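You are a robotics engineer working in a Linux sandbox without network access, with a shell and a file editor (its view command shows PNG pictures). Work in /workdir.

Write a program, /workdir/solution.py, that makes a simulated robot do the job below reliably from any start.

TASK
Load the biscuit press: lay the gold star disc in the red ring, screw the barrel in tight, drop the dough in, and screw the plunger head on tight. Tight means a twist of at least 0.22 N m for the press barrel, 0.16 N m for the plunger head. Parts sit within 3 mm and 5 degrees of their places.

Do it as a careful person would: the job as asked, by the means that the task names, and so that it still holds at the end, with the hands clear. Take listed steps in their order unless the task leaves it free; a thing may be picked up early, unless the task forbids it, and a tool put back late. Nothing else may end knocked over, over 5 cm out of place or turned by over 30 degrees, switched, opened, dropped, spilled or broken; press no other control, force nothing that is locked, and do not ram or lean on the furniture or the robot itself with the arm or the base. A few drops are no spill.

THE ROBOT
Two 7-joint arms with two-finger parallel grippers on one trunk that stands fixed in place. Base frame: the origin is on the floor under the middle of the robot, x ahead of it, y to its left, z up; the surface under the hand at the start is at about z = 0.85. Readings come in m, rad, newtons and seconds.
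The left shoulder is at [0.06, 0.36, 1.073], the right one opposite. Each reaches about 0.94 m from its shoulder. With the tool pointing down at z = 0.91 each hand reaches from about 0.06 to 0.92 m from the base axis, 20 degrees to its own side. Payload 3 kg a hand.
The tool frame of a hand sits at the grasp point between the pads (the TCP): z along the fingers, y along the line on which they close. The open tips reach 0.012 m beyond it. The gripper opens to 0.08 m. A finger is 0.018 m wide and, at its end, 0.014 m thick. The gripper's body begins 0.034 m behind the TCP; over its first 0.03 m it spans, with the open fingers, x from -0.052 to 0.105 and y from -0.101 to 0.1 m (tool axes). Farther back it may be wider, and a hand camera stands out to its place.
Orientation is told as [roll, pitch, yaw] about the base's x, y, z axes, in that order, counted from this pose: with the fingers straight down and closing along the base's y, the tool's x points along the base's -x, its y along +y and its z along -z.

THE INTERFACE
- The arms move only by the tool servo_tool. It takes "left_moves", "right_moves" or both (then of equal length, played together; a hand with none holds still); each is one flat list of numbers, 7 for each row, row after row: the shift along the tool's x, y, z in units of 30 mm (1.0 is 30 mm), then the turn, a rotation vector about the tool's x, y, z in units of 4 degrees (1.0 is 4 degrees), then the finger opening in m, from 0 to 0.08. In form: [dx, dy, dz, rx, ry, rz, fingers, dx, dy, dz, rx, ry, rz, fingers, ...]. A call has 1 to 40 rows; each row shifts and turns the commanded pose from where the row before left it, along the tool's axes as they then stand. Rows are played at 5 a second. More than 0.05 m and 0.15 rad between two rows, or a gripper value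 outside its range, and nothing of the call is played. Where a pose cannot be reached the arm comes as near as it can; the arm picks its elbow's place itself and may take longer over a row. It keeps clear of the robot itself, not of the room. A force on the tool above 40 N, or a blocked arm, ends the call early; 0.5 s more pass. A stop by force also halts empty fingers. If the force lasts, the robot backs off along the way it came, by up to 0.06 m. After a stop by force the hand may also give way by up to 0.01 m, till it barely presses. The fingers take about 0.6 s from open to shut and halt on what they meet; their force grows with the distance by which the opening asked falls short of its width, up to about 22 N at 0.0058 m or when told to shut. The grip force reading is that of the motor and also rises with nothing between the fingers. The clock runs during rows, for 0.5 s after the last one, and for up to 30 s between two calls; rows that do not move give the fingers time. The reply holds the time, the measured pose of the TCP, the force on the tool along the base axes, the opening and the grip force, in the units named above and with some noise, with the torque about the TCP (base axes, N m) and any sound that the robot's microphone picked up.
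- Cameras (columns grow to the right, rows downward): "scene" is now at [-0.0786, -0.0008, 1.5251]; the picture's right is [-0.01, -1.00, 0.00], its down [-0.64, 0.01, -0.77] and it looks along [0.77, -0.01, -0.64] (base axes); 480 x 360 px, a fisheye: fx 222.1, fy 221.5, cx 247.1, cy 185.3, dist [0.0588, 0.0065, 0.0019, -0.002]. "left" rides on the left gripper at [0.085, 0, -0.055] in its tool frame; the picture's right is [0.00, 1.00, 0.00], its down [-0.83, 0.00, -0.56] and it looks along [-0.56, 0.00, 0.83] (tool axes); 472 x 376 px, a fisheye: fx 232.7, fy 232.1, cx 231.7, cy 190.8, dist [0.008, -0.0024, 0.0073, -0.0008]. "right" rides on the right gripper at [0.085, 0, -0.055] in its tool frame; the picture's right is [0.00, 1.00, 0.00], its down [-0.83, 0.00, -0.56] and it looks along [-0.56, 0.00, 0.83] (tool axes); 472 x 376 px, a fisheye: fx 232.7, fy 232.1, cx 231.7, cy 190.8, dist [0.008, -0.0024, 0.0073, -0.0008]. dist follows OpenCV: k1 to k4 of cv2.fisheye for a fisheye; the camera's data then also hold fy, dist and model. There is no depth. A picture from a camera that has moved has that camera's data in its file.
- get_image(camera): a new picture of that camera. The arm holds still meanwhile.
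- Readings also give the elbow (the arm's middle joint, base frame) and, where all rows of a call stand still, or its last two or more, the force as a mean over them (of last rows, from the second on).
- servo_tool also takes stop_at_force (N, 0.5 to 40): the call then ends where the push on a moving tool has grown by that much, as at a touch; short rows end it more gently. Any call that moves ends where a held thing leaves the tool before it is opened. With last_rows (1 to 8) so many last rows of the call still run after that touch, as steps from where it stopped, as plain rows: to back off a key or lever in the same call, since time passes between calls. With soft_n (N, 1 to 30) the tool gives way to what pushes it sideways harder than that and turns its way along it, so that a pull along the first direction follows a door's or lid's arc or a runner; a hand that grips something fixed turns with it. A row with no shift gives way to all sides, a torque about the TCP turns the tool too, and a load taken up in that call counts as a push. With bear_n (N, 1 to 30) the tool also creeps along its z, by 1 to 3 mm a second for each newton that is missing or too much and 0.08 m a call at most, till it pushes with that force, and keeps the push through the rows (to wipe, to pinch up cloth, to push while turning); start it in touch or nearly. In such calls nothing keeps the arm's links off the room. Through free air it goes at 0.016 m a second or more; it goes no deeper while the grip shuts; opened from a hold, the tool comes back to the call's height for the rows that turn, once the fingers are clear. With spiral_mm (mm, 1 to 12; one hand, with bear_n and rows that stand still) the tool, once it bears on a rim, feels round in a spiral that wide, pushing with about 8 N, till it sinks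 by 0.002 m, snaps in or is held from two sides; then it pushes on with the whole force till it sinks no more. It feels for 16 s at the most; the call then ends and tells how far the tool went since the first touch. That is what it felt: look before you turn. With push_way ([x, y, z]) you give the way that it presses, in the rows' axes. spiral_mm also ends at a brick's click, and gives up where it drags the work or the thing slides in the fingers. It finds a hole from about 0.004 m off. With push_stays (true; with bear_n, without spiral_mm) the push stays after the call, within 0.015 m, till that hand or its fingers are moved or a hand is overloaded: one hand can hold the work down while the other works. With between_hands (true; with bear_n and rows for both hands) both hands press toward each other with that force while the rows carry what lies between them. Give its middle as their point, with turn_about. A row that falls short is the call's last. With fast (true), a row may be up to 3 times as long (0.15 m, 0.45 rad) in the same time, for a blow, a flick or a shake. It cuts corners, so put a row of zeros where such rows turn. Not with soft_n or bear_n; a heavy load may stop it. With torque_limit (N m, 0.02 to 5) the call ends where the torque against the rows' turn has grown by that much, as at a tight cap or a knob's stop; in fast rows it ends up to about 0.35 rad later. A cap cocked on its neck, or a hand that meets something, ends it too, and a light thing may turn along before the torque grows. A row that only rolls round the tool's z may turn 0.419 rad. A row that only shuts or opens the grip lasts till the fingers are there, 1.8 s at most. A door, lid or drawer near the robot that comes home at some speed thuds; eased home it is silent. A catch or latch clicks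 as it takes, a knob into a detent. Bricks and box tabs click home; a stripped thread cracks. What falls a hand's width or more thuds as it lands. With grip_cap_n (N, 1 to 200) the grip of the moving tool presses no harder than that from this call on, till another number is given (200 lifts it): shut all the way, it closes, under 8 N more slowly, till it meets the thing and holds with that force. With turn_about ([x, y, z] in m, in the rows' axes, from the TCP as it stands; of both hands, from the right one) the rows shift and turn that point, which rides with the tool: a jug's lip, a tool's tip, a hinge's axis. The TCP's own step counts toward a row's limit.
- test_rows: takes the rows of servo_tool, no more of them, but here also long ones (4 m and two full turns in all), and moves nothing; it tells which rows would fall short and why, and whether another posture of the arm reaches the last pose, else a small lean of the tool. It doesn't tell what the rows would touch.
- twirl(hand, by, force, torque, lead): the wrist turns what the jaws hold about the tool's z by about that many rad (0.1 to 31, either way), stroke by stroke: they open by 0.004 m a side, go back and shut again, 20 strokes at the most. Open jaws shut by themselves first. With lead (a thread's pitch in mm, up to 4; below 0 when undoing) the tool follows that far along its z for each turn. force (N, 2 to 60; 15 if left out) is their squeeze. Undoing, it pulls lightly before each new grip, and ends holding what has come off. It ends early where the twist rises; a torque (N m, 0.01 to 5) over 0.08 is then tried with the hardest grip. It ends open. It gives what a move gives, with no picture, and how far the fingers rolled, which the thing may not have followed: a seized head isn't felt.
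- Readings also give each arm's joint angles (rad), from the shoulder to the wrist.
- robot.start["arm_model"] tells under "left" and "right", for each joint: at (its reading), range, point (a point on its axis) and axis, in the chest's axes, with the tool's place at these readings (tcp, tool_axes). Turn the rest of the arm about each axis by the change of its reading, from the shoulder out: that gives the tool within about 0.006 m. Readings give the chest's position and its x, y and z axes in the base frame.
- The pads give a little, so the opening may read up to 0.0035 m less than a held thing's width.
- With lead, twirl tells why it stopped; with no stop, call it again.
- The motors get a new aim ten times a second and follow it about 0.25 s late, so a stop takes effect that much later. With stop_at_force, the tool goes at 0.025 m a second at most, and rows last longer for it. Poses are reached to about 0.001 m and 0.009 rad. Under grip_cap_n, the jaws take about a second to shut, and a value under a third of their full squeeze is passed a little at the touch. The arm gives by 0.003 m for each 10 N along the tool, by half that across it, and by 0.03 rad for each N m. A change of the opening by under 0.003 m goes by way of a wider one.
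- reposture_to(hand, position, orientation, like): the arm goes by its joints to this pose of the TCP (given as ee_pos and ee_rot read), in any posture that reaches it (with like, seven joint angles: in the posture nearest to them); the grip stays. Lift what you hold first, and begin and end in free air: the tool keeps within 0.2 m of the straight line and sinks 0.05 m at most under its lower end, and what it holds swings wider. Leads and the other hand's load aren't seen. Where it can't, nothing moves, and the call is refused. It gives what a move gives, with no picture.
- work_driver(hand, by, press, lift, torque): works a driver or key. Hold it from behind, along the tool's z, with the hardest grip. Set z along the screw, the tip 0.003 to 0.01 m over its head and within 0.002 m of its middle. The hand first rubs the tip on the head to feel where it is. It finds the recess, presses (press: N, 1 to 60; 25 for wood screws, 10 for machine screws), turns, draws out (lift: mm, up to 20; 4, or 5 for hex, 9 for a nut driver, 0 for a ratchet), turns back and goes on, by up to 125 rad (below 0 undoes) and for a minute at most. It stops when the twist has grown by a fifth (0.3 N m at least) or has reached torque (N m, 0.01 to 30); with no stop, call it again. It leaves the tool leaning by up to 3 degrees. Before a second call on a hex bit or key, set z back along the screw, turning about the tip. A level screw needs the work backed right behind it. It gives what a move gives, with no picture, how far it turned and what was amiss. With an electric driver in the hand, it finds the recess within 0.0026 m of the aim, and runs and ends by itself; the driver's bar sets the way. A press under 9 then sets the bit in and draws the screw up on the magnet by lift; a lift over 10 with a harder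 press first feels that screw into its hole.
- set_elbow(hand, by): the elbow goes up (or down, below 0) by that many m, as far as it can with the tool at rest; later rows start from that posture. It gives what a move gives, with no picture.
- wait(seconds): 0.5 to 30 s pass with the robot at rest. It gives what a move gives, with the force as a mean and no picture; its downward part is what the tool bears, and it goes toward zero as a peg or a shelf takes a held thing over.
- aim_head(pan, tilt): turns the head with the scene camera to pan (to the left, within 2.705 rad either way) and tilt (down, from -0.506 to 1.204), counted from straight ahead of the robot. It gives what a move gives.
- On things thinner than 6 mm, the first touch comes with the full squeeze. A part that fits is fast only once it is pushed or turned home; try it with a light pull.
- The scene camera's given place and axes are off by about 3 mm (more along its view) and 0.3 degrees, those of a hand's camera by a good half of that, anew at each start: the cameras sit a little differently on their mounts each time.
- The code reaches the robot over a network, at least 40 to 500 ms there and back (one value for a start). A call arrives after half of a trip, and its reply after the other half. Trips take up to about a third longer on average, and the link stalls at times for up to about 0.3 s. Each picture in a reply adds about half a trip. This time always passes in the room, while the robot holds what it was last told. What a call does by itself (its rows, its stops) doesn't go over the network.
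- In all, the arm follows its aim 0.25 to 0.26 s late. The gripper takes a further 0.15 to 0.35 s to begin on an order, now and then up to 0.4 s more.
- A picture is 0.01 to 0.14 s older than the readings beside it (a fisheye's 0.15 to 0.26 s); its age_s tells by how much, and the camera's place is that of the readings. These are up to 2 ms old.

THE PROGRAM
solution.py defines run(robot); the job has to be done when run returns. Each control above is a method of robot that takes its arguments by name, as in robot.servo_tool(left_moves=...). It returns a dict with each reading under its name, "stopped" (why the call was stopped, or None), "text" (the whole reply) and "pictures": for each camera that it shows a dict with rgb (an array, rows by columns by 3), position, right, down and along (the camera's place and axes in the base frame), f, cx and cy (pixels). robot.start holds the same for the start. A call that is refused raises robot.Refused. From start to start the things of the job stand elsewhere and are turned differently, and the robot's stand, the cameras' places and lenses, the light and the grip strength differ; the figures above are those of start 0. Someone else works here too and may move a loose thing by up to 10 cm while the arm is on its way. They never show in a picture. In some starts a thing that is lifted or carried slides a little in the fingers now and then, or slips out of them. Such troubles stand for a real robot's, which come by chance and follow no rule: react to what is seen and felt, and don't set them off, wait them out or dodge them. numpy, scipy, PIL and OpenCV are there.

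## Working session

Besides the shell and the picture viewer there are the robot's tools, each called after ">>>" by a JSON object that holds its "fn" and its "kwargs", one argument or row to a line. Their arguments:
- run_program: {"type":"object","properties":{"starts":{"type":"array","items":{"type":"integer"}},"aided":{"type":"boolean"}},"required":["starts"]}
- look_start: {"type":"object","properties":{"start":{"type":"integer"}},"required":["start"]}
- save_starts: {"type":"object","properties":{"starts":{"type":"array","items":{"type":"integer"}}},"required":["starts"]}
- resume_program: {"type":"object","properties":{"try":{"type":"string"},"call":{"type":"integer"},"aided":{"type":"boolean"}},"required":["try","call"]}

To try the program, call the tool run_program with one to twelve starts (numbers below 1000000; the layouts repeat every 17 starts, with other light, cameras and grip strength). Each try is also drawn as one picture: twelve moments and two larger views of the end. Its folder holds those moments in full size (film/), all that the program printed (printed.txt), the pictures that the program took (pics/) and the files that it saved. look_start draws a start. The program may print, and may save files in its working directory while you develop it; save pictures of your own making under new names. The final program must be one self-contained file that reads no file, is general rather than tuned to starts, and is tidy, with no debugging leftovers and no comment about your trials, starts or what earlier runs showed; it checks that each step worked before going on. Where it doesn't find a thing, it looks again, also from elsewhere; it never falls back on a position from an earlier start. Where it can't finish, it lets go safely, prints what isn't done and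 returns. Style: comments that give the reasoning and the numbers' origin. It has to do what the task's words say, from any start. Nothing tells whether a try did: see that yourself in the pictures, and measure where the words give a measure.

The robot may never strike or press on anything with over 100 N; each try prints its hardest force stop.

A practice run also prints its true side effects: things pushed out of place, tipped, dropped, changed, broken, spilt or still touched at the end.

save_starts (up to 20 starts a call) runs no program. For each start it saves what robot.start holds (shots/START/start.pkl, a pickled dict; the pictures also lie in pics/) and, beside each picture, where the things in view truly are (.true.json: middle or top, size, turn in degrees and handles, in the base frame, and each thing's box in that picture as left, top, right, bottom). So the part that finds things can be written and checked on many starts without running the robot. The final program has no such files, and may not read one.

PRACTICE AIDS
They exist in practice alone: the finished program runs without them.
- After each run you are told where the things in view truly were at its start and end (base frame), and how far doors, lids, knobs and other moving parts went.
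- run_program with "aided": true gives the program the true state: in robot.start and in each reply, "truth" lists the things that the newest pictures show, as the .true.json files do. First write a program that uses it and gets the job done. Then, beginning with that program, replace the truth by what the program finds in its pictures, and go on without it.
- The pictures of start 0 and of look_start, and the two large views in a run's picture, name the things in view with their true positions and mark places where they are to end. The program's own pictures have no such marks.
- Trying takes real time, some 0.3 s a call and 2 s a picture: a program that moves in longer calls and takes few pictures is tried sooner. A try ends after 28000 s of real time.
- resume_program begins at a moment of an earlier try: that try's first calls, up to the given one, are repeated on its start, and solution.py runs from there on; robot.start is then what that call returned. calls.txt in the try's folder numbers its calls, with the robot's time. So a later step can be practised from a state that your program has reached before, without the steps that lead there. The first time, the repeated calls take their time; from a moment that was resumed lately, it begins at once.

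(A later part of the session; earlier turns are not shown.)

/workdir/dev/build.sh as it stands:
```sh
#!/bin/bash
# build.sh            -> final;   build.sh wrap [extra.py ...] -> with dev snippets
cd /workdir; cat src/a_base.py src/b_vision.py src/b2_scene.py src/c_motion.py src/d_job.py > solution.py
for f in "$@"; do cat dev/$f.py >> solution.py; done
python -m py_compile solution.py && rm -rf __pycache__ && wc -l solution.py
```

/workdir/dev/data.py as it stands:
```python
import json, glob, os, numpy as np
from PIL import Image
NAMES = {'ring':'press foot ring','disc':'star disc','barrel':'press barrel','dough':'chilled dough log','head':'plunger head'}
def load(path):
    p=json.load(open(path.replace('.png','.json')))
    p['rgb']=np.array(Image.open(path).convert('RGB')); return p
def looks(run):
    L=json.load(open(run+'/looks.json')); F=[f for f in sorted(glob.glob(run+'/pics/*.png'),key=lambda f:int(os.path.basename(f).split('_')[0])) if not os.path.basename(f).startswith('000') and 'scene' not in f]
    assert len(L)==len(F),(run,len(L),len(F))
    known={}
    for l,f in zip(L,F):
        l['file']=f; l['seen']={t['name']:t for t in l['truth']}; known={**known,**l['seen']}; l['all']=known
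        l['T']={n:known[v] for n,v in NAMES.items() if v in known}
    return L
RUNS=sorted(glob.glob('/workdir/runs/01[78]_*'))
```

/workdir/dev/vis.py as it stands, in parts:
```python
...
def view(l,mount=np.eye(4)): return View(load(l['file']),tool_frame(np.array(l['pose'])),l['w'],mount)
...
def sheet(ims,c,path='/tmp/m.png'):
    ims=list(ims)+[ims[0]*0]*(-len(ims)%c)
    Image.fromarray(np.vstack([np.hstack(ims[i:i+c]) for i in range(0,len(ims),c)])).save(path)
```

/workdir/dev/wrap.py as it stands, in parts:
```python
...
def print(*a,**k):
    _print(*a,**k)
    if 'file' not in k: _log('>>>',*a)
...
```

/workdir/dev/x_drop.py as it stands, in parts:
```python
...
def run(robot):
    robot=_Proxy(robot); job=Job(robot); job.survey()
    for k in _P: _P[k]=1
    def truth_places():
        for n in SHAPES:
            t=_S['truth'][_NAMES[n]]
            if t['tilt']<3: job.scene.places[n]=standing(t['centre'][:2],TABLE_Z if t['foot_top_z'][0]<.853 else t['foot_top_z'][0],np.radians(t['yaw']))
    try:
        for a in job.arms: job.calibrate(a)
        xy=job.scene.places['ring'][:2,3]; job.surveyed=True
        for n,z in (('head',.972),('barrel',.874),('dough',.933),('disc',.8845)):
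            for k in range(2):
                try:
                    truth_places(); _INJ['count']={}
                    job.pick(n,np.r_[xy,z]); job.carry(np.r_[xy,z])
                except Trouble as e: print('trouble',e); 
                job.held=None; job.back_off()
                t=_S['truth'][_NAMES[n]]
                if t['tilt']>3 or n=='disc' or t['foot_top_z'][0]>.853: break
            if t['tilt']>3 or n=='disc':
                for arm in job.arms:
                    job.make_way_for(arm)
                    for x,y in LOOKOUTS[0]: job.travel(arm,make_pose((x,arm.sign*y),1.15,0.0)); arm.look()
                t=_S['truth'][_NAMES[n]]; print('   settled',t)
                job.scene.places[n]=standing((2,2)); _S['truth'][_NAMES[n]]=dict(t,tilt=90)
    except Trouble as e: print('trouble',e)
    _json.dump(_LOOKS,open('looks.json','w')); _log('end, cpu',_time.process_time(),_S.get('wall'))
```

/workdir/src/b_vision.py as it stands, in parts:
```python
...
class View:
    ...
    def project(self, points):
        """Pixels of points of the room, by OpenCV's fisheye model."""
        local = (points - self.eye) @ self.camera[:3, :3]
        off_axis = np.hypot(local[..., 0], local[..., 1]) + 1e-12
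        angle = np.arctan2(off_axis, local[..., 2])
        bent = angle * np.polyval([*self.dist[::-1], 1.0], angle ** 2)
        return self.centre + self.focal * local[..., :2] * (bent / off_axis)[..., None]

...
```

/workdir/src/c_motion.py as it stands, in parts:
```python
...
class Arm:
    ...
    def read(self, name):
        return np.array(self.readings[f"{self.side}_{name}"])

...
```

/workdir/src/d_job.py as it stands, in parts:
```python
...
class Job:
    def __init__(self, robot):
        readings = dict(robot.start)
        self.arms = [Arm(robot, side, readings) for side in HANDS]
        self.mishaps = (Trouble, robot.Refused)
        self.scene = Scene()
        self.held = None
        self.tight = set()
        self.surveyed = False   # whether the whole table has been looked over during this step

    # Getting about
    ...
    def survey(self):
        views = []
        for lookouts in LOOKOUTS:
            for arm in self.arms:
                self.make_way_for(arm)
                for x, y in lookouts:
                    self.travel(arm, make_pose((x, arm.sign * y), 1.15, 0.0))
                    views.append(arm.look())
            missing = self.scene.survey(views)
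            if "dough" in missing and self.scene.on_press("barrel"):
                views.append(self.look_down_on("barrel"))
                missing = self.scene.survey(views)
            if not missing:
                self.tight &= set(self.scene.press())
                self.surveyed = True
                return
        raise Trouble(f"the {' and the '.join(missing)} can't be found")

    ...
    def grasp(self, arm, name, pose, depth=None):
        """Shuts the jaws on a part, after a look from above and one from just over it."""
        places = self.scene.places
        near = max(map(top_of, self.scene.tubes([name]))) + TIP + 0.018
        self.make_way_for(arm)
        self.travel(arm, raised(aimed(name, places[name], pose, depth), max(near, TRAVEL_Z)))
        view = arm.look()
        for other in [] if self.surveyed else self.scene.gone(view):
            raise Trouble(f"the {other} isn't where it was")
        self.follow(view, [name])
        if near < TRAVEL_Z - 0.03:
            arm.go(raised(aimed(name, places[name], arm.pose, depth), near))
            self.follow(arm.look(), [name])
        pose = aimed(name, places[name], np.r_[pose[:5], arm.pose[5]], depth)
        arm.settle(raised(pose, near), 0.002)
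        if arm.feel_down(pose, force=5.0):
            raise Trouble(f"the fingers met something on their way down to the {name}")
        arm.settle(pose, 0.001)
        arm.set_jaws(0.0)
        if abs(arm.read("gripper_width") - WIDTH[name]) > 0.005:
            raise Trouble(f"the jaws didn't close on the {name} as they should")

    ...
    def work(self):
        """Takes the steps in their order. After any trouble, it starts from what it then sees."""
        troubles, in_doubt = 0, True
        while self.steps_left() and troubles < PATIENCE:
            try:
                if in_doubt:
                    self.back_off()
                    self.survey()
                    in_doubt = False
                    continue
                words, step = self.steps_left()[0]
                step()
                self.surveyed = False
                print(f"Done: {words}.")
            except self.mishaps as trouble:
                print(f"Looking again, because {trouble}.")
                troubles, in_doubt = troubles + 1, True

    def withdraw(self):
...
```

```bash
cd /workdir; python - <<'E'
p='src/d_job.py'; s=open(p).read()
def rep(a,b,cnt=1):
    global s
    assert s.count(a)==cnt,(a,s.count(a)); s=s.replace(a,b)
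rep('''        self.surveyed = False   # whether the whole table has been looked over during this step
''','''        self.retrying = False   # whether this step has already led to a fresh survey
''')
rep('''                self.surveyed = True
''','')
rep("[] if self.surveyed else","[] if self.retrying else")
rep('''                self.surveyed = False
''','''                self.retrying = False
''')
rep('''                troubles, in_doubt = troubles + 1, True
''','''                troubles += 1
                in_doubt = self.retrying = True
''')
open(p,'w').write(s)
E
sed -i 's/job.surveyed=True/job.retrying=True/' dev/x_drop.py
dev/build.sh wrap
```

```text
1297 solution.py
```

>>> {"fn": "run_program", "kwargs": {
  "starts": [20,22,25,27],
  "aided": true
}}

```text
start 20: the program ran to its end; ended at 523 s after 240 calls; force stops 0; side effects: none; picture: runs/023_start20/film.png
truly, at the start (base frame, m): press foot ring middle [0.649, 0.037, 0.863], turned -63.0 degrees; star disc middle [0.712, 0.215, 0.873], turned -78.0 degrees; chilled dough log middle [0.744, -0.138, 0.885], turned 85.0 degrees; press barrel middle [0.717, -0.059, 0.905], turned -6.0 degrees; plunger head middle [0.591, 0.138, 0.902], turned 177.0 degrees; flower disc middle [0.697, 0.286, 0.873], turned -78.0 degrees; dough dish middle [0.618, -0.085, 0.857], turned -90.0 degrees; disc stand middle [0.712, 0.215, 0.861], turned -78.0 degrees; ribbon disc middle [0.728, 0.145, 0.873], turned -78.0 degrees
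truly, at the end (base frame, m): press foot ring middle [0.662, 0.046, 0.863], turned -123.0 degrees; press barrel middle [0.662, 0.046, 0.92], turned -104.0 degrees; plunger head middle [0.662, 0.046, 1.016], turned 134.0 degrees; flower disc middle [0.697, 0.286, 0.873], turned -78.0 degrees; disc stand middle [0.712, 0.215, 0.861], turned -78.0 degrees
Done: lay the star disc in the ring.
Done: screw the barrel in tight.
Done: drop the dough in.
Done: screw the plunger head on tight.

start 22: the program ran to its end; ended at 498 s after 239 calls; force stops 0; side effects: none; picture: runs/023_start22/film.png
truly, at the start (base frame, m): press foot ring middle [0.626, -0.08, 0.863], turned 53.0 degrees; star disc middle [0.599, 0.113, 0.873], turned -96.0 degrees; chilled dough log middle [0.499, 0.134, 0.885], turned 48.0 degrees; press barrel middle [0.67, -0.268, 0.905], turned 164.0 degrees; plunger head middle [0.52, -0.325, 0.902], turned 22.0 degrees; flower disc middle [0.607, 0.185, 0.873], turned -96.0 degrees; ribbon disc middle [0.591, 0.042, 0.873], turned -96.0 degrees; disc stand middle [0.599, 0.113, 0.861], turned -96.0 degrees; dough dish middle [0.518, -0.185, 0.857], turned -90.0 degrees; drying cloth middle [0.852, 0.088, 0.851]
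truly, at the end (base frame, m): press foot ring middle [0.633, -0.07, 0.863], turned -9.0 degrees; chilled dough log middle [0.633, -0.067, 0.9], turned 12.0 degrees; press barrel middle [0.633, -0.07, 0.92], turned 113.0 degrees; plunger head middle [0.633, -0.07, 1.016], turned 3.0 degrees; dough dish middle [0.518, -0.185, 0.857], turned -90.0 degrees; flower disc middle [0.607, 0.185, 0.873], turned -96.0 degrees; disc stand middle [0.599, 0.113, 0.861], turned -96.0 degrees
Done: lay the star disc in the ring.
Done: screw the barrel in tight.
Done: drop the dough in.
Done: screw the plunger head on tight.

start 25: the program ran to its end; ended at 628 s after 286 calls; force stops 1, the hardest at 40 N; side effects: none; picture: runs/023_start25/film.png
truly, at the start (base frame, m): press foot ring middle [0.698, -0.072, 0.863], turned -1.0 degrees; star disc middle [0.598, 0.162, 0.873], turned -99.0 degrees; chilled dough log middle [0.48, 0.173, 0.885], turned -133.0 degrees; press barrel middle [0.492, 0.071, 0.905], turned 142.0 degrees; plunger head middle [0.592, -0.251, 0.902], turned -20.0 degrees; flower disc middle [0.609, 0.233, 0.873], turned -99.0 degrees; disc stand middle [0.598, 0.162, 0.861], turned -99.0 degrees; ribbon disc middle [0.587, 0.091, 0.873], turned -99.0 degrees; dough dish middle [0.518, -0.035, 0.857], turned -90.0 degrees; pastry brush middle [0.82, -0.35, 0.855], turned -78.0 degrees; drying cloth middle [0.852, 0.239, 0.851]
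truly, at the end (base frame, m): press foot ring middle [0.507, 0.062, 0.863], turned -49.0 degrees; chilled dough log middle [0.48, 0.173, 0.885], turned -133.0 degrees; press barrel middle [0.507, 0.062, 0.92], turned 57.0 degrees; plunger head middle [0.507, 0.062, 1.016], turned 14.0 degrees; flower disc middle [0.609, 0.233, 0.873], turned -99.0 degrees; disc stand middle [0.598, 0.162, 0.861], turned -99.0 degrees
Done: lay the star disc in the ring.
Looking again, because the barrel doesn't go into the ring.
Done: screw the barrel in tight.
Looking again, because the head isn't where it was.
Done: screw the plunger head on tight.

start 27: the program ran to its end; ended at 696 s after 323 calls; force stops 0; side effects: none; picture: runs/023_start27/film.png
truly, at the start (base frame, m): press foot ring middle [0.675, 0.015, 0.863], turned -119.0 degrees; star disc middle [0.602, 0.219, 0.873], turned -90.0 degrees; chilled dough log middle [0.499, 0.109, 0.885], turned 39.0 degrees; press barrel middle [0.69, -0.108, 0.905], turned 137.0 degrees; plunger head middle [0.552, -0.214, 0.902], turned 153.0 degrees; ribbon disc middle [0.602, 0.147, 0.873], turned -90.0 degrees; flower disc middle [0.602, 0.291, 0.873], turned -90.0 degrees; disc stand middle [0.602, 0.219, 0.861], turned -90.0 degrees; dough dish middle [0.518, -0.035, 0.857], turned -90.0 degrees; pastry brush middle [0.82, -0.35, 0.855], turned -78.0 degrees; drying cloth middle [0.852, 0.238, 0.851]
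truly, at the end (base frame, m): press foot ring middle [0.705, -0.114, 0.863], turned -176.0 degrees; chilled dough log middle [0.609, 0.001, 0.871], turned 28.0 degrees; press barrel middle [0.705, -0.114, 0.92], turned 83.0 degrees; plunger head middle [0.523, -0.391, 0.871], turned 32.0 degrees; flower disc middle [0.602, 0.291, 0.873], turned -90.0 degrees; disc stand middle [0.602, 0.219, 0.861], turned -90.0 degrees; ribbon disc middle [0.602, 0.147, 0.873], turned -90.0 degrees
Done: lay the star disc in the ring.
Looking again, because the barrel doesn't go into the ring.
Done: screw the barrel in tight.
Looking again, because the right hand didn't get there (stopped in row 19 (right hand): the held thing left the tool; the commanded pose is now the measured one).
Looking again, because the dough isn't where it was.
Looking again, because the dough isn't where it was.
Looking again, because the dough isn't where it was.
Looking again, because the dough isn't where it was.
Looking again, because the dough isn't where it was.
Looking again, because the dough isn't where it was.
Looking again, because the dough isn't where it was.
Looking again, because the dough isn't where it was.
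Looking again, because the right hand didn't get there (stopped in row 10 (right hand): the held thing left the tool; the commanded pose is now the measured one).
Looking again, because the head can't be found.
Not done: screw the plunger head on tight.
```

```bash
cd /workdir; cut -c1-330 runs/023_start25/log.txt | head -90; tail -1 runs/023_start2*/log.txt
```

```text
 10   15.3 survey [] set() head [ 0.589 -0.251  0.85 ] err [-3.   0.1  0.5] tilt 0.0/0; barrel [0.495 0.07  0.85 ] err [ 3.2 -1.3  0. ] tilt 0.0/0; ring [ 0.694 -0.073  0.85 ] err [-4.5 -1.1  0.5] tilt 0.0/0; disc [0.601 0.16  0.872] err [ 2.8 -1.8  0.5] tilt 0.0/0; dough [0.483 0.171 0.85 ] err [ 2.7 -1.7  0. ] tilt 0.0/0
 16   42.5 calibrate right sup 0.88 sight 1.00 err [-1.5 -0.7  0.5] tilt 0.0/0 [-0.2  1.9 -0.5]
 18   48.6 follow grasp ring True sup 0.91 sight 1.00 err [-1.6 -0.7  0.5] tilt 0.0/0
 20   51.3 follow grasp ring True sup 1.00 sight 1.00 err [-1.1 -0.3  0.5] tilt 0.0/0
 21   54.6 feel_down False [ 0.6974 -0.0727  0.8797] foot None
 23   56.5 PICKED ring right [ 0.6974 -0.0724  0.8796 -0.004   0.002   0.37  ] w 0.0651 F 36.8 sup 1.00 sight 0.84 err [-1.2 -0.1 -0.5] tilt 0.0/0 [ 0.4  0.7 29.6] [ 0.5  0.7 29.4]
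 26   63.7    STOP stopped in row 6 (right hand): the force on the tool changed by as much as was asked; the commanded pose now lies on the row's line, as far along as t
 26   63.7 feel_down True [ 0.5945 -0.1299  0.8802] foot [ 0.594  -0.1298  0.8506]
 29   66.7 follow set_up ring True sup 1.00 sight 1.00 err [-1.2 -0.4  0.5] tilt 0.0/0
 36   85.5 calibrate left sup 0.91 sight 1.00 err [ 0.1 -0.7  0.5] tilt 0.0/0 [ 1.2 -2.6 -0.3]
 45  103.9 survey [] set() head [ 0.591 -0.251  0.85 ] err [-0.9 -0.1  0.5] tilt 0.0/0; barrel [0.492 0.071 0.85 ] err [0.1 0.1 0. ] tilt 0.0/0; ring [ 0.594 -0.13   0.85 ] err [-0.9 -1.   0.5] tilt 0.0/0; disc [0.597 0.162 0.872] err [-1.1 -0.4  0.5] tilt 0.0/0; dough [0.48  0.173 0.85 ] err [-0.5 -0.4  0. ] tilt 0.0/0
 48  120.0 follow grasp disc True sup 1.00 sight 1.00 err [-0.5 -0.8 -0.2] tilt 0.8/0
 50  122.7 follow grasp disc True sup 1.00 sight 1.00 err [-0.2 -1.4  0.4] tilt 1.4/0
 51  126.0 feel_down False [0.5987 0.1606 0.8775] foot None
 53  127.9 PICKED disc left [ 0.5987  0.1606  0.8775 -0.003   0.     -2.433 ] w 0.0534 F 36.9 sup 1.00 sight 0.77 err [-0.4 -0.9 -0.6] tilt 1.4/0 [-0.4  0.3  5.6] [-1.7  0.7  6.6]
 55  133.5 held disc sup 1.00 sight 0.75 err [ 1.1 -0.9 -0.7] tilt 0.9/1 foot in tool [-0.8 -0.1  5.6]
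 55  133.5 follow put_on ring True sup 0.93 sight 1.00 err [ 0.2 -0.4  0.5] tilt 0.0/0
 57  136.0 held disc sup 0.98 sight 0.75 err [0.5 0.4 0.7] tilt 0.3/2 foot in tool [-0.1  0.2  5. ]
 57  136.0 follow put_on ring True sup 0.83 sight 0.54 err [ 0.2 -0.3  0.5] tilt 0.0/0
 58  138.1    STOP stopped in row 4 (left hand): the force on the tool changed by as much as was asked; the commanded pose now lies on the row's line, as far along as th
 58  138.1 feel_down True [ 0.5944 -0.1301  0.8901] foot [ 0.5948 -0.1301  0.8851]
 61  141.1 follow lay_disc disc True sup 1.00 sight 0.61 err [ 1.  -0.6 -0.1] tilt 0.3/0
 61  141.1 >>> Done: lay the star disc in the ring.
 63  145.4 follow grasp barrel True sup 0.85 sight 0.73 err [0.3 0.4 0. ] tilt 0.0/0
 65  147.6 follow grasp barrel True sup 0.89 sight 0.73 err [0.6 0.3 0. ] tilt 0.0/0
 66  152.1 feel_down False [0.4945 0.0698 0.9378] foot None
 69  155.2 PICKED barrel left [ 0.4919  0.0707  0.9376  0.003   0.002  -0.572 ] w 0.0551 F 37.0 sup 0.80 sight 0.44 err [-0.4  0.3  0. ] tilt 0.0/0 [ 0.4  0.1 87.6] [ 2.5  1.1 89.2]
 71  159.7 held barrel sup 0.86 sight 0.42 err [ 0.6 -0.9  1.2] tilt 1.4/0 foot in tool [-2.3 -0.7 86.8]
 71  159.7 follow put_on ring True sup 0.93 sight 0.65 err [ 0.5 -0.5  0.5] tilt 0.0/0
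 73  162.2 held barrel sup 0.86 sight 0.42 err [ 0.4 -0.8  0.8] tilt 0.3/1 foot in tool [-2.2 -0.9 87.3]
 73  162.2 follow put_on ring True sup 0.96 sight 0.64 err [ 0.4 -0.1  0.5] tilt 0.0/0
 75  165.4    STOP stopped in row 3 (left hand): the force on the tool changed by as much as was asked; the commanded pose now lies on the row's line, as far along as th
 75  165.4 feel_down True [ 0.5944 -0.1307  0.9636] foot [ 0.5941 -0.13    0.8763]
 77  166.8 held barrel sup 0.85 sight 0.42 err [ 0.5 -0.8  0.7] tilt 0.3/1 foot in tool [-2.1 -1.1 86.7]
 77  166.8 follow put_on ring True sup 0.96 sight 0.62 err [ 0.4 -0.4  0.5] tilt 0.0/0
 79  170.0    STOP stopped in row 3 (left hand): the force on the tool changed by as much as was asked; the commanded pose now lies on the row's line, as far along as th
 79  170.0 feel_down True [ 0.5953 -0.1307  0.964 ] foot [ 0.5957 -0.1303  0.8773]
 81  171.4 held barrel sup 0.87 sight 0.42 err [-0.  -0.8  0.9] tilt 0.4/2 foot in tool [-1.7 -0.8 86.8]
 81  171.4 follow put_on ring True sup 0.96 sight 0.61 err [-0.4 -0.   0.5] tilt 0.0/0
 82  173.4    STOP stopped in row 3 (left hand): the force on the tool changed by as much as was asked; the commanded pose now lies on the row's line, as far along as th
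 82  173.4 feel_down True [ 0.5934 -0.1301  0.9641] foot [ 0.5931 -0.1298  0.8772]
 84  174.8 held barrel sup 0.86 sight 0.41 err [ 0.4 -0.9  0.7] tilt 0.3/1 foot in tool [-1.6 -1.2 86.3]
 84  174.8 follow put_on ring True sup 0.96 sight 0.62 err [-0.2 -0.2  0.5] tilt 0.0/0
 89  181.7    STOP stopped in row 3 (left hand): the force on the tool changed by as much as was asked; the commanded pose now lies on the row's line, as far along as th
 89  181.7 feel_down True [ 0.5946 -0.1286  0.9643] foot [ 0.5942 -0.1279  0.8779]
 91  183.1 held barrel sup 0.87 sight 0.42 err [-0.2 -1.   0.8] tilt 0.2/1 foot in tool [-1.5 -1.  86.3]
 91  183.1 follow put_on ring True sup 0.94 sight 0.64 err [-0.3 -0.2  0.5] tilt 0.0/0
 92  185.1    STOP stopped in row 4 (left hand): the force on the tool changed by as much as was asked; the commanded pose now lies on the row's line, as far along as th
 92  185.1 feel_down True [ 0.5953 -0.1324  0.9621] foot [ 0.5956 -0.1325  0.8758]
 92  185.1 SCREWED barrel rel b-r 114 h-b 208
 92  185.1 >>> Looking again, because the barrel doesn't go into the ring.
 95  191.7    STOP stopped in row 2 (left hand): the force on the tool changed by as much as was asked; the commanded pose now lies on the row's line, as far along as th
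 95  191.7 feel_down True [0.4936 0.0714 0.9614] foot [0.4945 0.0714 0.8751]
106  207.9 survey [] {'disc', 'dough'} head [ 0.591 -0.251  0.85 ] err [-1.  -0.3  0.5] tilt 0.0/0; barrel [0.492 0.073 0.874] err [-0.  -0.3 -0.5] tilt 0.0/0; ring [0.492 0.073 0.85 ] err [-0.  -0.3  0.5] tilt 0.0/0
109  219.9 follow grasp barrel True sup 0.92 sight 0.73 err [-0.2 -0.3 -0.1] tilt 0.7/0
111  226.1 feel_down False [0.4905 0.0724 0.955 ] foot None
113  229.3    before stroke rel b-r 114 h-b 199
114  237.5 twist 5.10 12 {'swing': 0.14, 'limit': 0.12} False [0.493  0.0697 0.9526] q7 -3.225 F [ 1.4 -2.8 12.3] T 0.05
120  252.4 follow grasp barrel True sup 0.92 sight 0.66 err [-0.5 -0.3 -0.5] tilt 0.6/0
122  258.6 feel_down False [0.4905 0.0735 0.9528] foot None
124  261.7    before stroke rel b-r 188 h-b 131
125  270.0 twist 5.09 12 {'swing': 0.14, 'limit': 0.12} False [0.4921 0.0704 0.9505] q7 -3.037 F [ 0.9 -2.9 11.4] T 0.01
131  284.8 follow grasp barrel True sup 0.92 sight 0.66 err [-0.3 -0.4 -0.1] tilt 0.3/0
133  291.2 feel_down False [0.4907 0.0732 0.9502] foot None
135  294.4    before stroke rel b-r 262 h-b 62
136  302.6 twist 5.10 12 {'swing': 0.14, 'limit': 0.12} False [0.4905 0.0711 0.9472] q7 -3.398 F [-0.6 -2.6 13.1] T -0.05
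142  317.4 follow grasp barrel True sup 0.90 sight 0.63 err [-0.9 -0.8 -0.8] tilt 0.5/0
144  323.6 feel_down False [0.4883 0.0725 0.9471] foot None
145  325.7    before stroke rel b-r 336 h-b 355
150  343.0    STOP stopped in row 20 (left hand): the force on the tool passed its limit at 40 N (the readings are from after the stop); the commanded pose is now the me
150  343.0       | stopped in row 20 (left hand): the force on the tool passed its limit at 40 N (the readings are from after the stop); the commanded pose is now the measured one
150  343.0 twist 4.29 28 {'swing': 0.07, 'limit': 0.29700000000000004} False [0.4914 0.0715 0.9425] q7 -2.337 F [-0.1 -0.3  0.3] T -0.01
155  355.5 follow grasp barrel True sup 0.85 sight 0.63 err [-0.8 -0.4 -0.6] tilt 0.2/0
157  361.9 feel_down False [0.4894 0.071  0.9454] foot None
158  363.9    before stroke rel b-r 110 h-b 223
162  369.1       | stopped in row 3 (left hand): the torque grew by the amount asked; the commanded pose is now the measured one
162  369.1 twist 4.30 28 {'swing': 0.07, 'limit': 0.29700000000000004} True [0.492  0.069  0.9449] q7 1.55 F [-1.   0.   0.3] T 0.01
166  375.4       | stopped in row 6 (left hand): the torque grew by the amount asked; the commanded pose is now the measured one
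166  375.4 twist 0.40 28 {'swing': 0.07, 'limit': 0.29700000000000004} True [0.494  0.0672 0.9408] q7 1.246 F [0.7 0.5 1.3] T -0.04
170  380.6       | stopped in row 3 (left hand): the torque grew by the amount asked; the commanded pose is now the measured one
170  380.6 twist 0.40 28 {'swing': 0.07, 'limit': 0.29700000000000004} True [0.4968 0.067  0.9408] q7 1.096 F [-0.8  1.1  2.5] T 0.0
174  385.2 follow screw_on barrel True sup 0.91 sight 0.65 err [ 0.3 -0.3 -0.6] tilt 0.2/0
174  385.2 SCREWED barrel rel b-r 107 h-b 250
174  385.2 >>> Done: screw the barrel in tight.
177  392.6 follow grasp head True sup 0.75 sight 0.94 err [-1.1  0.2  0.5] tilt 0.0/0
179  394.8 follow grasp head False sup 0.00 sight 0.91 err [-23.1 -63.8   0.5] tilt 0.0/0
179  394.8 SCREWED head rel b-r 107 h-b 250
179  394.8 >>> Looking again, because the head isn't where it was.
189  412.6 survey [] {'disc', 'dough'} head [ 0.613 -0.188  0.85 ] err [-0.5 -0.8  0.5] tilt 0.0/0; barrel [0.497 0.066 0.864] err [-0.   0.2 -0.6] tilt 0.0/0; ring [0.497 0.066 0.85 ] err [-0.   0.2  0.5] tilt 0.0/0
191  422.4 follow grasp head True sup 0.83 sight 0.94 err [-0.7 -0.5  0.5] tilt 0.0/0tail: option used in invalid context -- 1
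```

View /workdir/runs/023_start25/film.png

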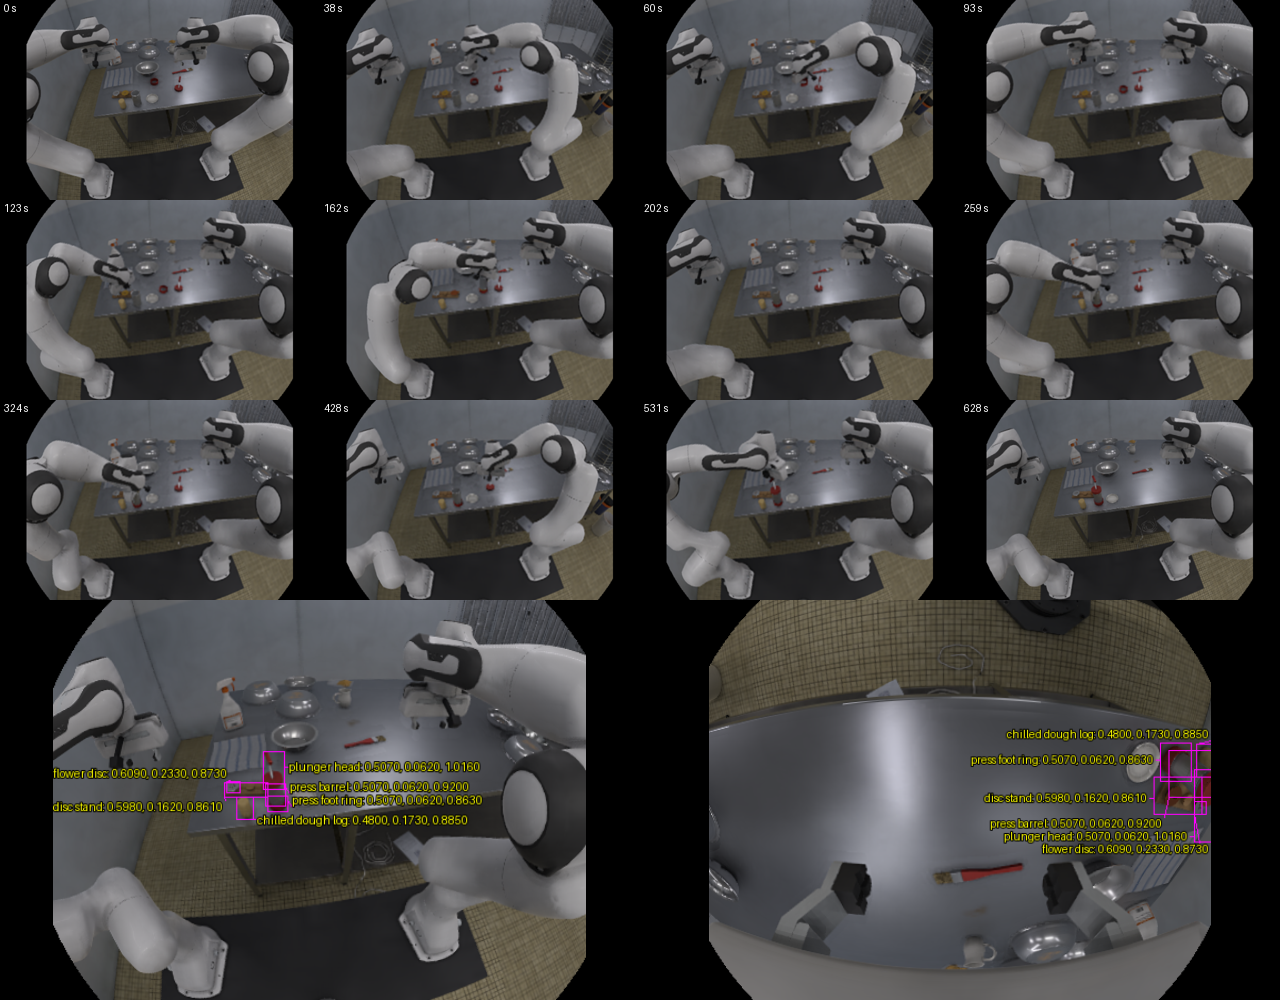

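```bash
cd /workdir; grep -v "STOP stopped in row . (.* as much" runs/023_start27/log.txt | cut -c1-300 | sed -n '14,200p' | grep -v "follow grasp barrel True\|before stroke\|feel_down False\|the torque grew"; for s in 20 22 25 27; do tail -n1 runs/023_start$s/log.txt; done
```

```text
 55  115.9 follow lay_disc disc True sup 1.00 sight 0.59 err [-0.6  0.3  0.8] tilt 0.9/0
 55  115.9 >>> Done: lay the star disc in the ring.
 64  132.9 PICKED barrel right [ 0.6915 -0.1073  0.9378 -0.009  -0.002   0.321 ] w 0.0548 F 38.3 sup 0.79 sight 0.46 err [ 1.2  1.4 -0. ] tilt 0.0/0 [ 0.2  1.6 87.8] [ 0.1  0.1 87.8]
 66  136.0 held barrel sup 0.80 sight 0.47 err [0.6 2.  0.4] tilt 0.7/0 foot in tool [ 0.5  2.4 87.7]
 66  136.0 follow put_on ring True sup 0.98 sight 0.61 err [0.3 0.3 0.5] tilt 0.0/0
 68  137.9 held barrel sup 0.74 sight 0.49 err [-0.7  0.3  1.3] tilt 0.9/1 foot in tool [ 1.5  2.3 85.9]
 68  137.9 follow put_on ring True sup 0.98 sight 0.61 err [0.2 0.2 0.5] tilt 0.0/0
 71  141.6 feel_down True [0.679  0.0169 0.9648] foot [0.6768 0.016  0.8789]
 73  142.8 held barrel sup 0.74 sight 0.50 err [-1.   0.7  2.3] tilt 0.3/1 foot in tool [ 1.4  2.  85.3]
 73  142.8 follow put_on ring True sup 1.00 sight 0.62 err [0.3 0.5 0.5] tilt 0.0/0
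 78  148.4 feel_down True [0.6801 0.018  0.9643] foot [0.6772 0.0171 0.879 ]
 80  149.6 held barrel sup 0.69 sight 0.49 err [-1.4  0.   2.7] tilt 0.5/2 foot in tool [ 1.6  2.1 84.9]
 80  149.6 follow put_on ring True sup 0.98 sight 0.60 err [0.5 0.8 0.5] tilt 0.0/0
 84  154.2 feel_down True [0.6789 0.0176 0.9624] foot [0.6764 0.016  0.8775]
 86  155.4 held barrel sup 0.67 sight 0.48 err [-1.2 -0.3  3.3] tilt 0.5/2 foot in tool [ 0.8  2.2 84.4]
 86  155.4 follow put_on ring True sup 0.85 sight 0.60 err [ 1.1  0.7 -5.5] tilt 0.0/2
 88  158.0 feel_down True [0.6832 0.0201 0.9626] foot [0.68   0.0192 0.8782]
 90  159.2 held barrel sup 0.72 sight 0.49 err [-1.5  0.4  4.7] tilt 0.2/2 foot in tool [ 0.8  2.3 83.4]
 90  159.2 follow put_on ring True sup 0.88 sight 0.61 err [ 1.2  0.8 -4.5] tilt 0.0/2
 92  161.9 feel_down True [0.6853 0.0153 0.9627] foot [0.6818 0.0138 0.8794]
 92  161.9 SCREWED barrel rel b-r 266 h-b 5
 92  161.9 >>> Looking again, because the barrel doesn't go into the ring.
 95  167.0 feel_down True [ 0.6967 -0.1086  0.9618] foot [ 0.6927 -0.109   0.8785]
107  185.7 survey [] {'disc'} head [ 0.552 -0.213  0.85 ] err [0.1 0.6 0.5] tilt 0.0/0; barrel [ 0.69  -0.112  0.874] err [-0.7  0.4  0. ] tilt 0.0/0; ring [ 0.69  -0.112  0.85 ] err [-0.7  0.4  0.5] tilt 0.0/0; dough [0.498 0.11  0.85 ] err [-0.9  0.6  0. ] tilt 0.0/0
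113  215.8 twist 5.10 12 {'swing': 0.14, 'limit': 0.12} False [ 0.6934 -0.111   0.9513] q7 1.255 F [ 2.3  0.3 10.2] T 0.09
124  246.2 twist 5.10 12 {'swing': 0.14, 'limit': 0.12} False [ 0.6953 -0.1117  0.9505] q7 1.241 F [1.6 1.3 9.9] T -0.01
135  276.5 twist 5.10 12 {'swing': 0.14, 'limit': 0.12} False [ 0.6972 -0.1122  0.9482] q7 1.246 F [ 3.2  0.4 12.1] T 0.0
145  301.9 twist 2.50 12 {'swing': 0.14, 'limit': 0.12} False [ 0.6969 -0.1145  0.9474] q7 -1.276 F [-2.5 -0.5 12.4] T 0.04
157  327.8 twist 4.30 28 {'swing': 0.07, 'limit': 0.29700000000000004} True [ 0.6996 -0.1127  0.9463] q7 -1.988 F [ 0.2 -1.1  1.1] T 0.02
161  332.4 twist 0.40 28 {'swing': 0.07, 'limit': 0.29700000000000004} True [ 0.7028 -0.1144  0.9464] q7 -1.848 F [-0.7 -0.1  1. ] T 0.02
165  336.8 twist 0.40 28 {'swing': 0.07, 'limit': 0.29700000000000004} True [ 0.7053 -0.1144  0.9461] q7 -1.735 F [ 0.9 -0.6  4.4] T 0.03
169  340.9 follow screw_on barrel True sup 0.90 sight 0.66 err [ 0.8  0.5 -0.1] tilt 0.7/0
169  340.9 SCREWED barrel rel b-r 259 h-b 70
169  340.9 >>> Done: screw the barrel in tight.
171  344.7 follow grasp dough True sup 0.96 sight 1.00 err [0.4 0.5 0. ] tilt 0.0/0
173  346.8 follow grasp dough True sup 0.84 sight 1.00 err [1.1 1.6 0. ] tilt 0.0/0
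176  352.5 PICKED dough right [ 0.5001  0.1105  0.9035 -0.003  -0.002   0.766 ] w 0.0413 F 37.2 sup 0.66 sight 0.58 err [1.3 1.9 0. ] tilt 0.0/0 [-0.3  0.3 53.5] [-0.3  0.2 51.4]
177  357.2    STOP stopped in row 19 (right hand): the held thing left the tool; the commanded pose is now the measured one
177  357.2       | heard: thud
177  357.2       | stopped in row 19 (right hand): the held thing left the tool; the commanded pose is now the measured one
177  357.2 >>> Looking again, because the right hand didn't get there (stopped in row 19 (right hand): the held thing left the tool; the commanded pose is now the measured one).
188  374.6 survey [] {'disc'} head [ 0.552 -0.214  0.85 ] err [0.1 0.1 0.5] tilt 0.0/0; barrel [ 0.706 -0.114  0.864] err [ 0.9  0.5 -1.3] tilt 0.0/0; ring [ 0.706 -0.114  0.85 ] err [0.9 0.5 0.5] tilt 0.0/0; dough [0.601 0.014 0.85 ] err [-7.7 12.5 14. ] tilt 0.0/90
190  386.1 follow grasp dough False sup 0.14 sight 1.00 err [-7.7 12.5 14. ] tilt 0.0/90
190  386.1 >>> Looking again, because the dough isn't where it was.
200  402.2 survey [] {'disc'} head [ 0.552 -0.214  0.85 ] err [0.1 0.4 0.5] tilt 0.0/0; barrel [ 0.706 -0.114  0.863] err [ 0.9  0.4 -1.5] tilt 0.0/0; ring [ 0.706 -0.114  0.85 ] err [0.9 0.4 0.5] tilt 0.0/0; dough [0.601 0.013 0.85 ] err [-7.9 12.  14. ] tilt 0.0/90
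202  413.7 follow grasp dough False sup 0.14 sight 1.00 err [-7.9 12.  14. ] tilt 0.0/90
202  413.7 >>> Looking again, because the dough isn't where it was.
212  429.9 survey [] {'disc'} head [ 0.552 -0.214  0.85 ] err [0.1 0.2 0.5] tilt 0.0/0; barrel [ 0.706 -0.113  0.863] err [ 1.2  0.6 -1.6] tilt 0.0/0; ring [ 0.706 -0.113  0.85 ] err [1.2 0.6 0.5] tilt 0.0/0; dough [0.601 0.014 0.85 ] err [-7.8 12.6 14. ] tilt 0.0/90
214  440.4 follow grasp dough False sup 0.14 sight 1.00 err [-7.8 12.6 14. ] tilt 0.0/90
214  440.4 >>> Looking again, because the dough isn't where it was.
224  456.5 survey [] {'disc'} head [ 0.552 -0.214  0.85 ] err [0.2 0.3 0.5] tilt 0.0/0; barrel [ 0.706 -0.114  0.864] err [ 1.   0.3 -1.2] tilt 0.0/0; ring [ 0.706 -0.114  0.85 ] err [1.  0.3 0.5] tilt 0.0/0; dough [0.602 0.014 0.85 ] err [-7.2 12.7 14. ] tilt 0.0/90
226  468.0 follow grasp dough False sup 0.14 sight 1.00 err [-7.2 12.7 14. ] tilt 0.0/90
226  468.0 >>> Looking again, because the dough isn't where it was.
236  484.1 survey [] {'disc'} head [ 0.552 -0.213  0.85 ] err [0.  0.5 0.5] tilt 0.0/0; barrel [ 0.705 -0.113  0.864] err [ 0.5  0.7 -1.3] tilt 0.0/0; ring [ 0.705 -0.113  0.85 ] err [0.5 0.7 0.5] tilt 0.0/0; dough [0.601 0.015 0.85 ] err [-8.2 13.7 14. ] tilt 0.0/90
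238  495.8 follow grasp dough False sup 0.15 sight 1.00 err [-8.2 13.7 14. ] tilt 0.0/90
238  495.8 >>> Looking again, because the dough isn't where it was.
248  511.9 survey [] {'disc'} head [ 0.552 -0.214  0.85 ] err [0.1 0.3 0.5] tilt 0.0/0; barrel [ 0.706 -0.114  0.864] err [ 0.8  0.4 -1.2] tilt 0.0/0; ring [ 0.706 -0.114  0.85 ] err [0.8 0.4 0.5] tilt 0.0/0; dough [0.601 0.013 0.85 ] err [-7.8 12.1 14. ] tilt 0.0/90
250  523.3 follow grasp dough False sup 0.14 sight 1.00 err [-7.8 12.1 14. ] tilt 0.0/90
250  523.3 >>> Looking again, because the dough isn't where it was.
260  539.4 survey [] {'disc'} head [ 0.552 -0.214  0.85 ] err [0.1 0.3 0.5] tilt 0.0/0; barrel [ 0.706 -0.114  0.864] err [ 0.6  0.3 -1.4] tilt 0.0/0; ring [ 0.706 -0.114  0.85 ] err [0.6 0.3 0.5] tilt 0.0/0; dough [0.601 0.014 0.85 ] err [-7.6 12.5 14. ] tilt 0.0/90
262  550.7 follow grasp dough False sup 0.15 sight 1.00 err [-7.6 12.5 14. ] tilt 0.0/90
262  550.7 >>> Looking again, because the dough isn't where it was.
272  566.9 survey [] {'disc'} head [ 0.552 -0.214  0.85 ] err [0.2 0.3 0.5] tilt 0.0/0; barrel [ 0.706 -0.113  0.863] err [ 1.3  0.5 -1.8] tilt 0.0/0; ring [ 0.706 -0.113  0.85 ] err [1.3 0.5 0.5] tilt 0.0/0; dough [0.601 0.014 0.85 ] err [-7.6 12.8 14. ] tilt 0.0/90
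274  578.5 follow grasp dough False sup 0.11 sight 1.00 err [-7.6 12.8 14. ] tilt 0.0/90
274  578.5 >>> Looking again, because the dough isn't where it was.
284  594.8 survey ['dough'] {'disc'} head [ 0.552 -0.214  0.85 ] err [0.2 0.4 0.5] tilt 0.0/0; barrel [ 0.706 -0.114  0.864] err [ 0.7  0.3 -1.3] tilt 0.0/0; ring [ 0.706 -0.114  0.85 ] err [0.7 0.3 0.5] tilt 0.0/0
286  604.8 survey [] {'disc', 'dough'} head [ 0.552 -0.214  0.85 ] err [0.2 0.4 0.5] tilt 0.0/0; barrel [ 0.706 -0.113  0.864] err [ 1.3  0.9 -1.3] tilt 0.0/0; ring [ 0.706 -0.113  0.85 ] err [1.3 0.9 0.5] tilt 0.0/0
288  615.9 follow grasp head True sup 0.70 sight 0.93 err [0.9 0.8 0.5] tilt 0.0/0
290  617.6 follow grasp head True sup 0.90 sight 0.92 err [1.2 0.7 0.5] tilt 0.0/0
294  623.3 PICKED head right [ 0.5532 -0.2128  0.9494  0.005  -0.003  -0.476 ] w 0.0133 F 37.9 sup 0.92 sight 0.77 err [ 1.1 -0.  -0.5] tilt 0.0/1 [ 0.3 -0.7 99.4] [ 0.8 -0.9 98.9]
295  626.2    STOP stopped in row 10 (right hand): the held thing left the tool; the commanded pose is now the measured one
295  626.2       | stopped in row 10 (right hand): the held thing left the tool; the commanded pose is now the measured one
295  626.2 SCREWED head rel b-r 259 h-b 310
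295  626.2 >>> Looking again, because the right hand didn't get there (stopped in row 10 (right hand): the held thing left the tool; the commanded pose is now the measured one).
306  642.4 survey ['dough', 'head'] {'disc'} barrel [ 0.705 -0.114  0.864] err [ 0.1  0.3 -0.5] tilt 0.0/0; ring [ 0.705 -0.114  0.85 ] err [0.1 0.3 0.5] tilt 0.0/0
308  651.4 survey ['head'] {'disc', 'dough'} barrel [ 0.706 -0.113  0.864] err [ 0.9  0.9 -1. ] tilt 0.0/0; ring [ 0.706 -0.113  0.85 ] err [0.9 0.9 0.5] tilt 0.0/0
322  678.7 survey ['head'] {'disc', 'dough'} barrel [ 0.706 -0.113  0.864] err [ 1.   1.  -1.2] tilt 0.0/0; ring [ 0.706 -0.113  0.85 ] err [1.  1.  0.5] tilt 0.0/0
322  678.7 >>> Looking again, because the head can't be found.
323  696.3 >>> Not done: screw the plunger head on tight.
323  696.3 end, cpu 155.214088744 {'servo_tool': [222, 684.8999999999996], 'get_image': [101, 170.14000000000001]}
240  523.3 end, cpu 33.851979582 {'servo_tool': [190, 635.81], 'get_image': [50, 89.93]}
239  497.8 end, cpu 35.206238323 {'servo_tool': [190, 605.52], 'get_image': [49, 81.35999999999999]}
286  628.3 end, cpu 46.344100255 {'servo_tool': [221, 733.4200000000001], 'get_image': [65, 116.27]}
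323  696.3 end, cpu 155.214088744 {'servo_tool': [222, 684.8999999999996], 'get_image': [101, 170.14000000000001]}
```

View /workdir/runs/023_start27/film.png

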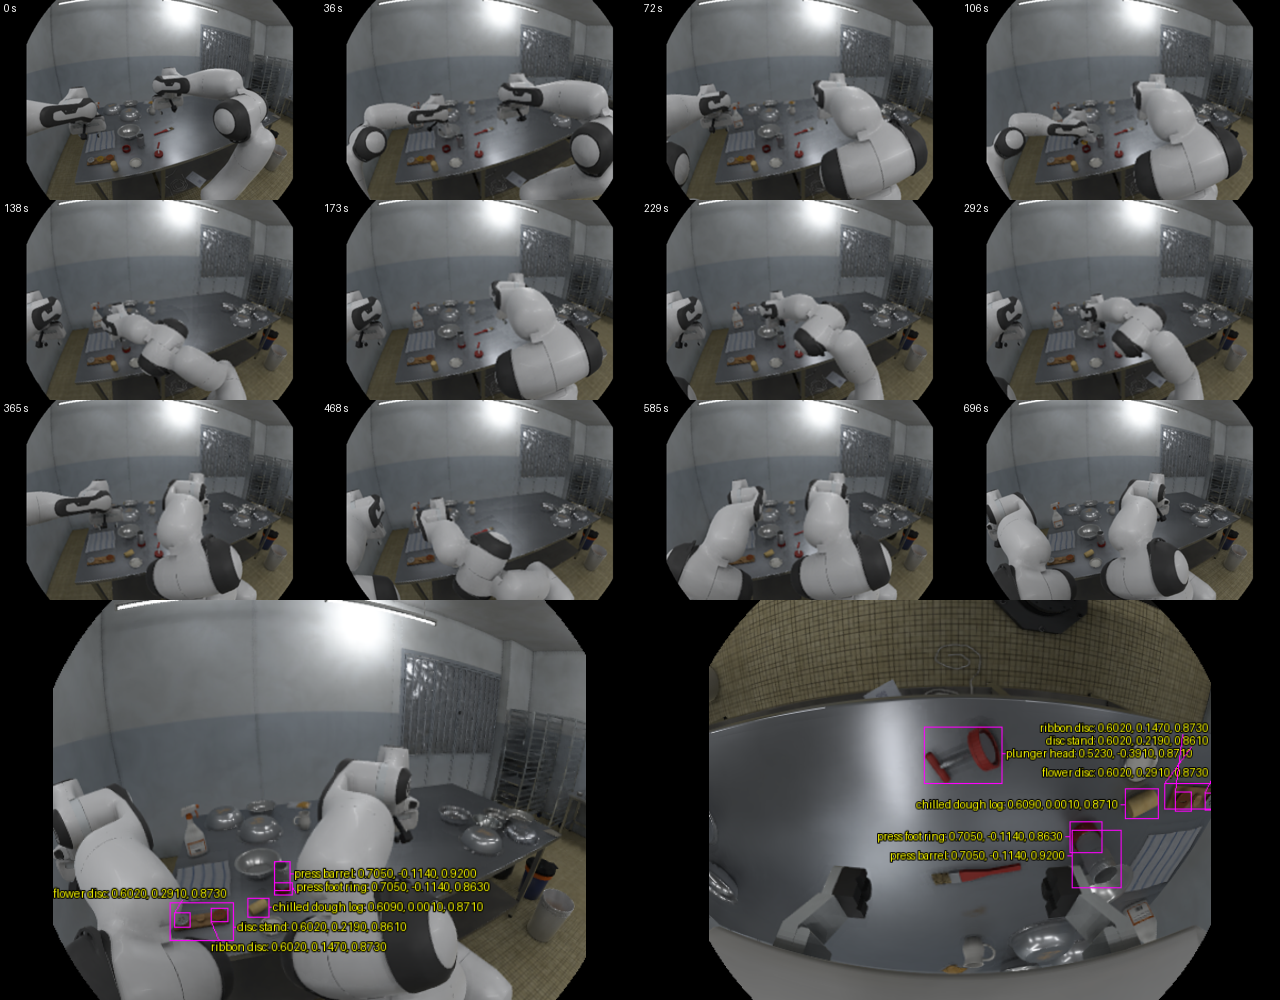

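```bash
cd /workdir
cat > /tmp/a.py <<'E'
import sys; sys.path.insert(0,'/workdir/dev')
exec(open('/workdir/dev/vis.py').read())
ims=[]
for run in sorted(glob.glob('/workdir/runs/022_*'))+['/workdir/runs/023_start27']:
    L=looks(run)
    for n in ('barrel','head','dough'):
        idx=[i for i,l in enumerate(L) if l['tag'] in('run','survey') and n in l['T'] and l['T'][n]['tilt']>45]
        if not idx: continue
        print(run,n,idx,L[idx[0]]['T'][n])
        for i in idx[:4]:
            l=L[i]; v=view(l); c=v.project(np.array(L[idx[3]]['T'][n]['centre']))
            M=np.array([[2.6,0,170-2.6*c[0]],[0,2.6,130-2.6*c[1]]])
            ims.append(cv2.warpAffine(load(l['file'])['rgb'],M,(340,260),flags=cv2.INTER_CUBIC))
sheet(ims,4)
E
python /tmp/a.py
```

```text
/workdir/runs/022_start10 barrel [26, 27, 28, 29, 38, 39, 40, 41] {'name': 'press barrel', 'centre': [0.762, -0.114, 0.878], 'size': [0.055, 0.055, 0.11], 'yaw': 5.0, 'tilt': 90, 'foot_top_z': [0.848, 0.907]}
/workdir/runs/022_start10 head [16, 17, 18, 19, 26, 27, 28, 29, 38, 39, 40, 41] {'name': 'plunger head', 'centre': [0.619, -0.133, 0.871], 'size': [0.066, 0.066, 0.105], 'yaw': 166.0, 'tilt': 108, 'foot_top_z': [0.823, 0.918]}
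/workdir/runs/022_start11 barrel [19, 20, 21, 22, 32, 33, 34, 35] {'name': 'press barrel', 'centre': [0.642, -0.15, 0.878], 'size': [0.055, 0.055, 0.11], 'yaw': -131.0, 'tilt': 90, 'foot_top_z': [0.84, 0.916]}
/workdir/runs/022_start5 barrel [20, 21, 22, 23, 33, 34, 35, 36] {'name': 'press barrel', 'centre': [0.584, -0.125, 0.878], 'size': [0.055, 0.055, 0.11], 'yaw': -137.0, 'tilt': 90, 'foot_top_z': [0.848, 0.907]}
/workdir/runs/022_start5 head [13, 14, 15, 16, 20, 21, 22, 23, 33, 34, 35, 36] {'name': 'plunger head', 'centre': [0.706, -0.21, 0.871], 'size': [0.066, 0.066, 0.105], 'yaw': 89.0, 'tilt': 107, 'foot_top_z': [0.823, 0.92]}
/workdir/runs/023_start27 head [90, 91, 92, 93, 95, 96, 97, 98, 99, 100] {'name': 'plunger head', 'centre': [0.523, -0.391, 0.871], 'size': [0.066, 0.066, 0.105], 'yaw': 32.0, 'tilt': 108, 'foot_top_z': [0.823, 0.918]}
/workdir/runs/023_start27 dough [42, 43, 44, 45, 47, 48, 49, 50, 52, 53, 54, 55, 57, 58, 59, 60, 62, 63, 64, 65, 67, 68, 69, 70, 72, 73, 74, 75, 77, 78, 79, 80, 82, 83, 84, 85, 90, 91, 92, 93, 95, 96, 97, 98, 99, 100] {'name': 'chilled dough log', 'centre': [0.609, 0.001, 0.871], 'size': [0.042, 0.042, 0.07], 'yaw': 28.0, 'tilt': 90, 'foot_top_z': [0.846, 0.896]}
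```

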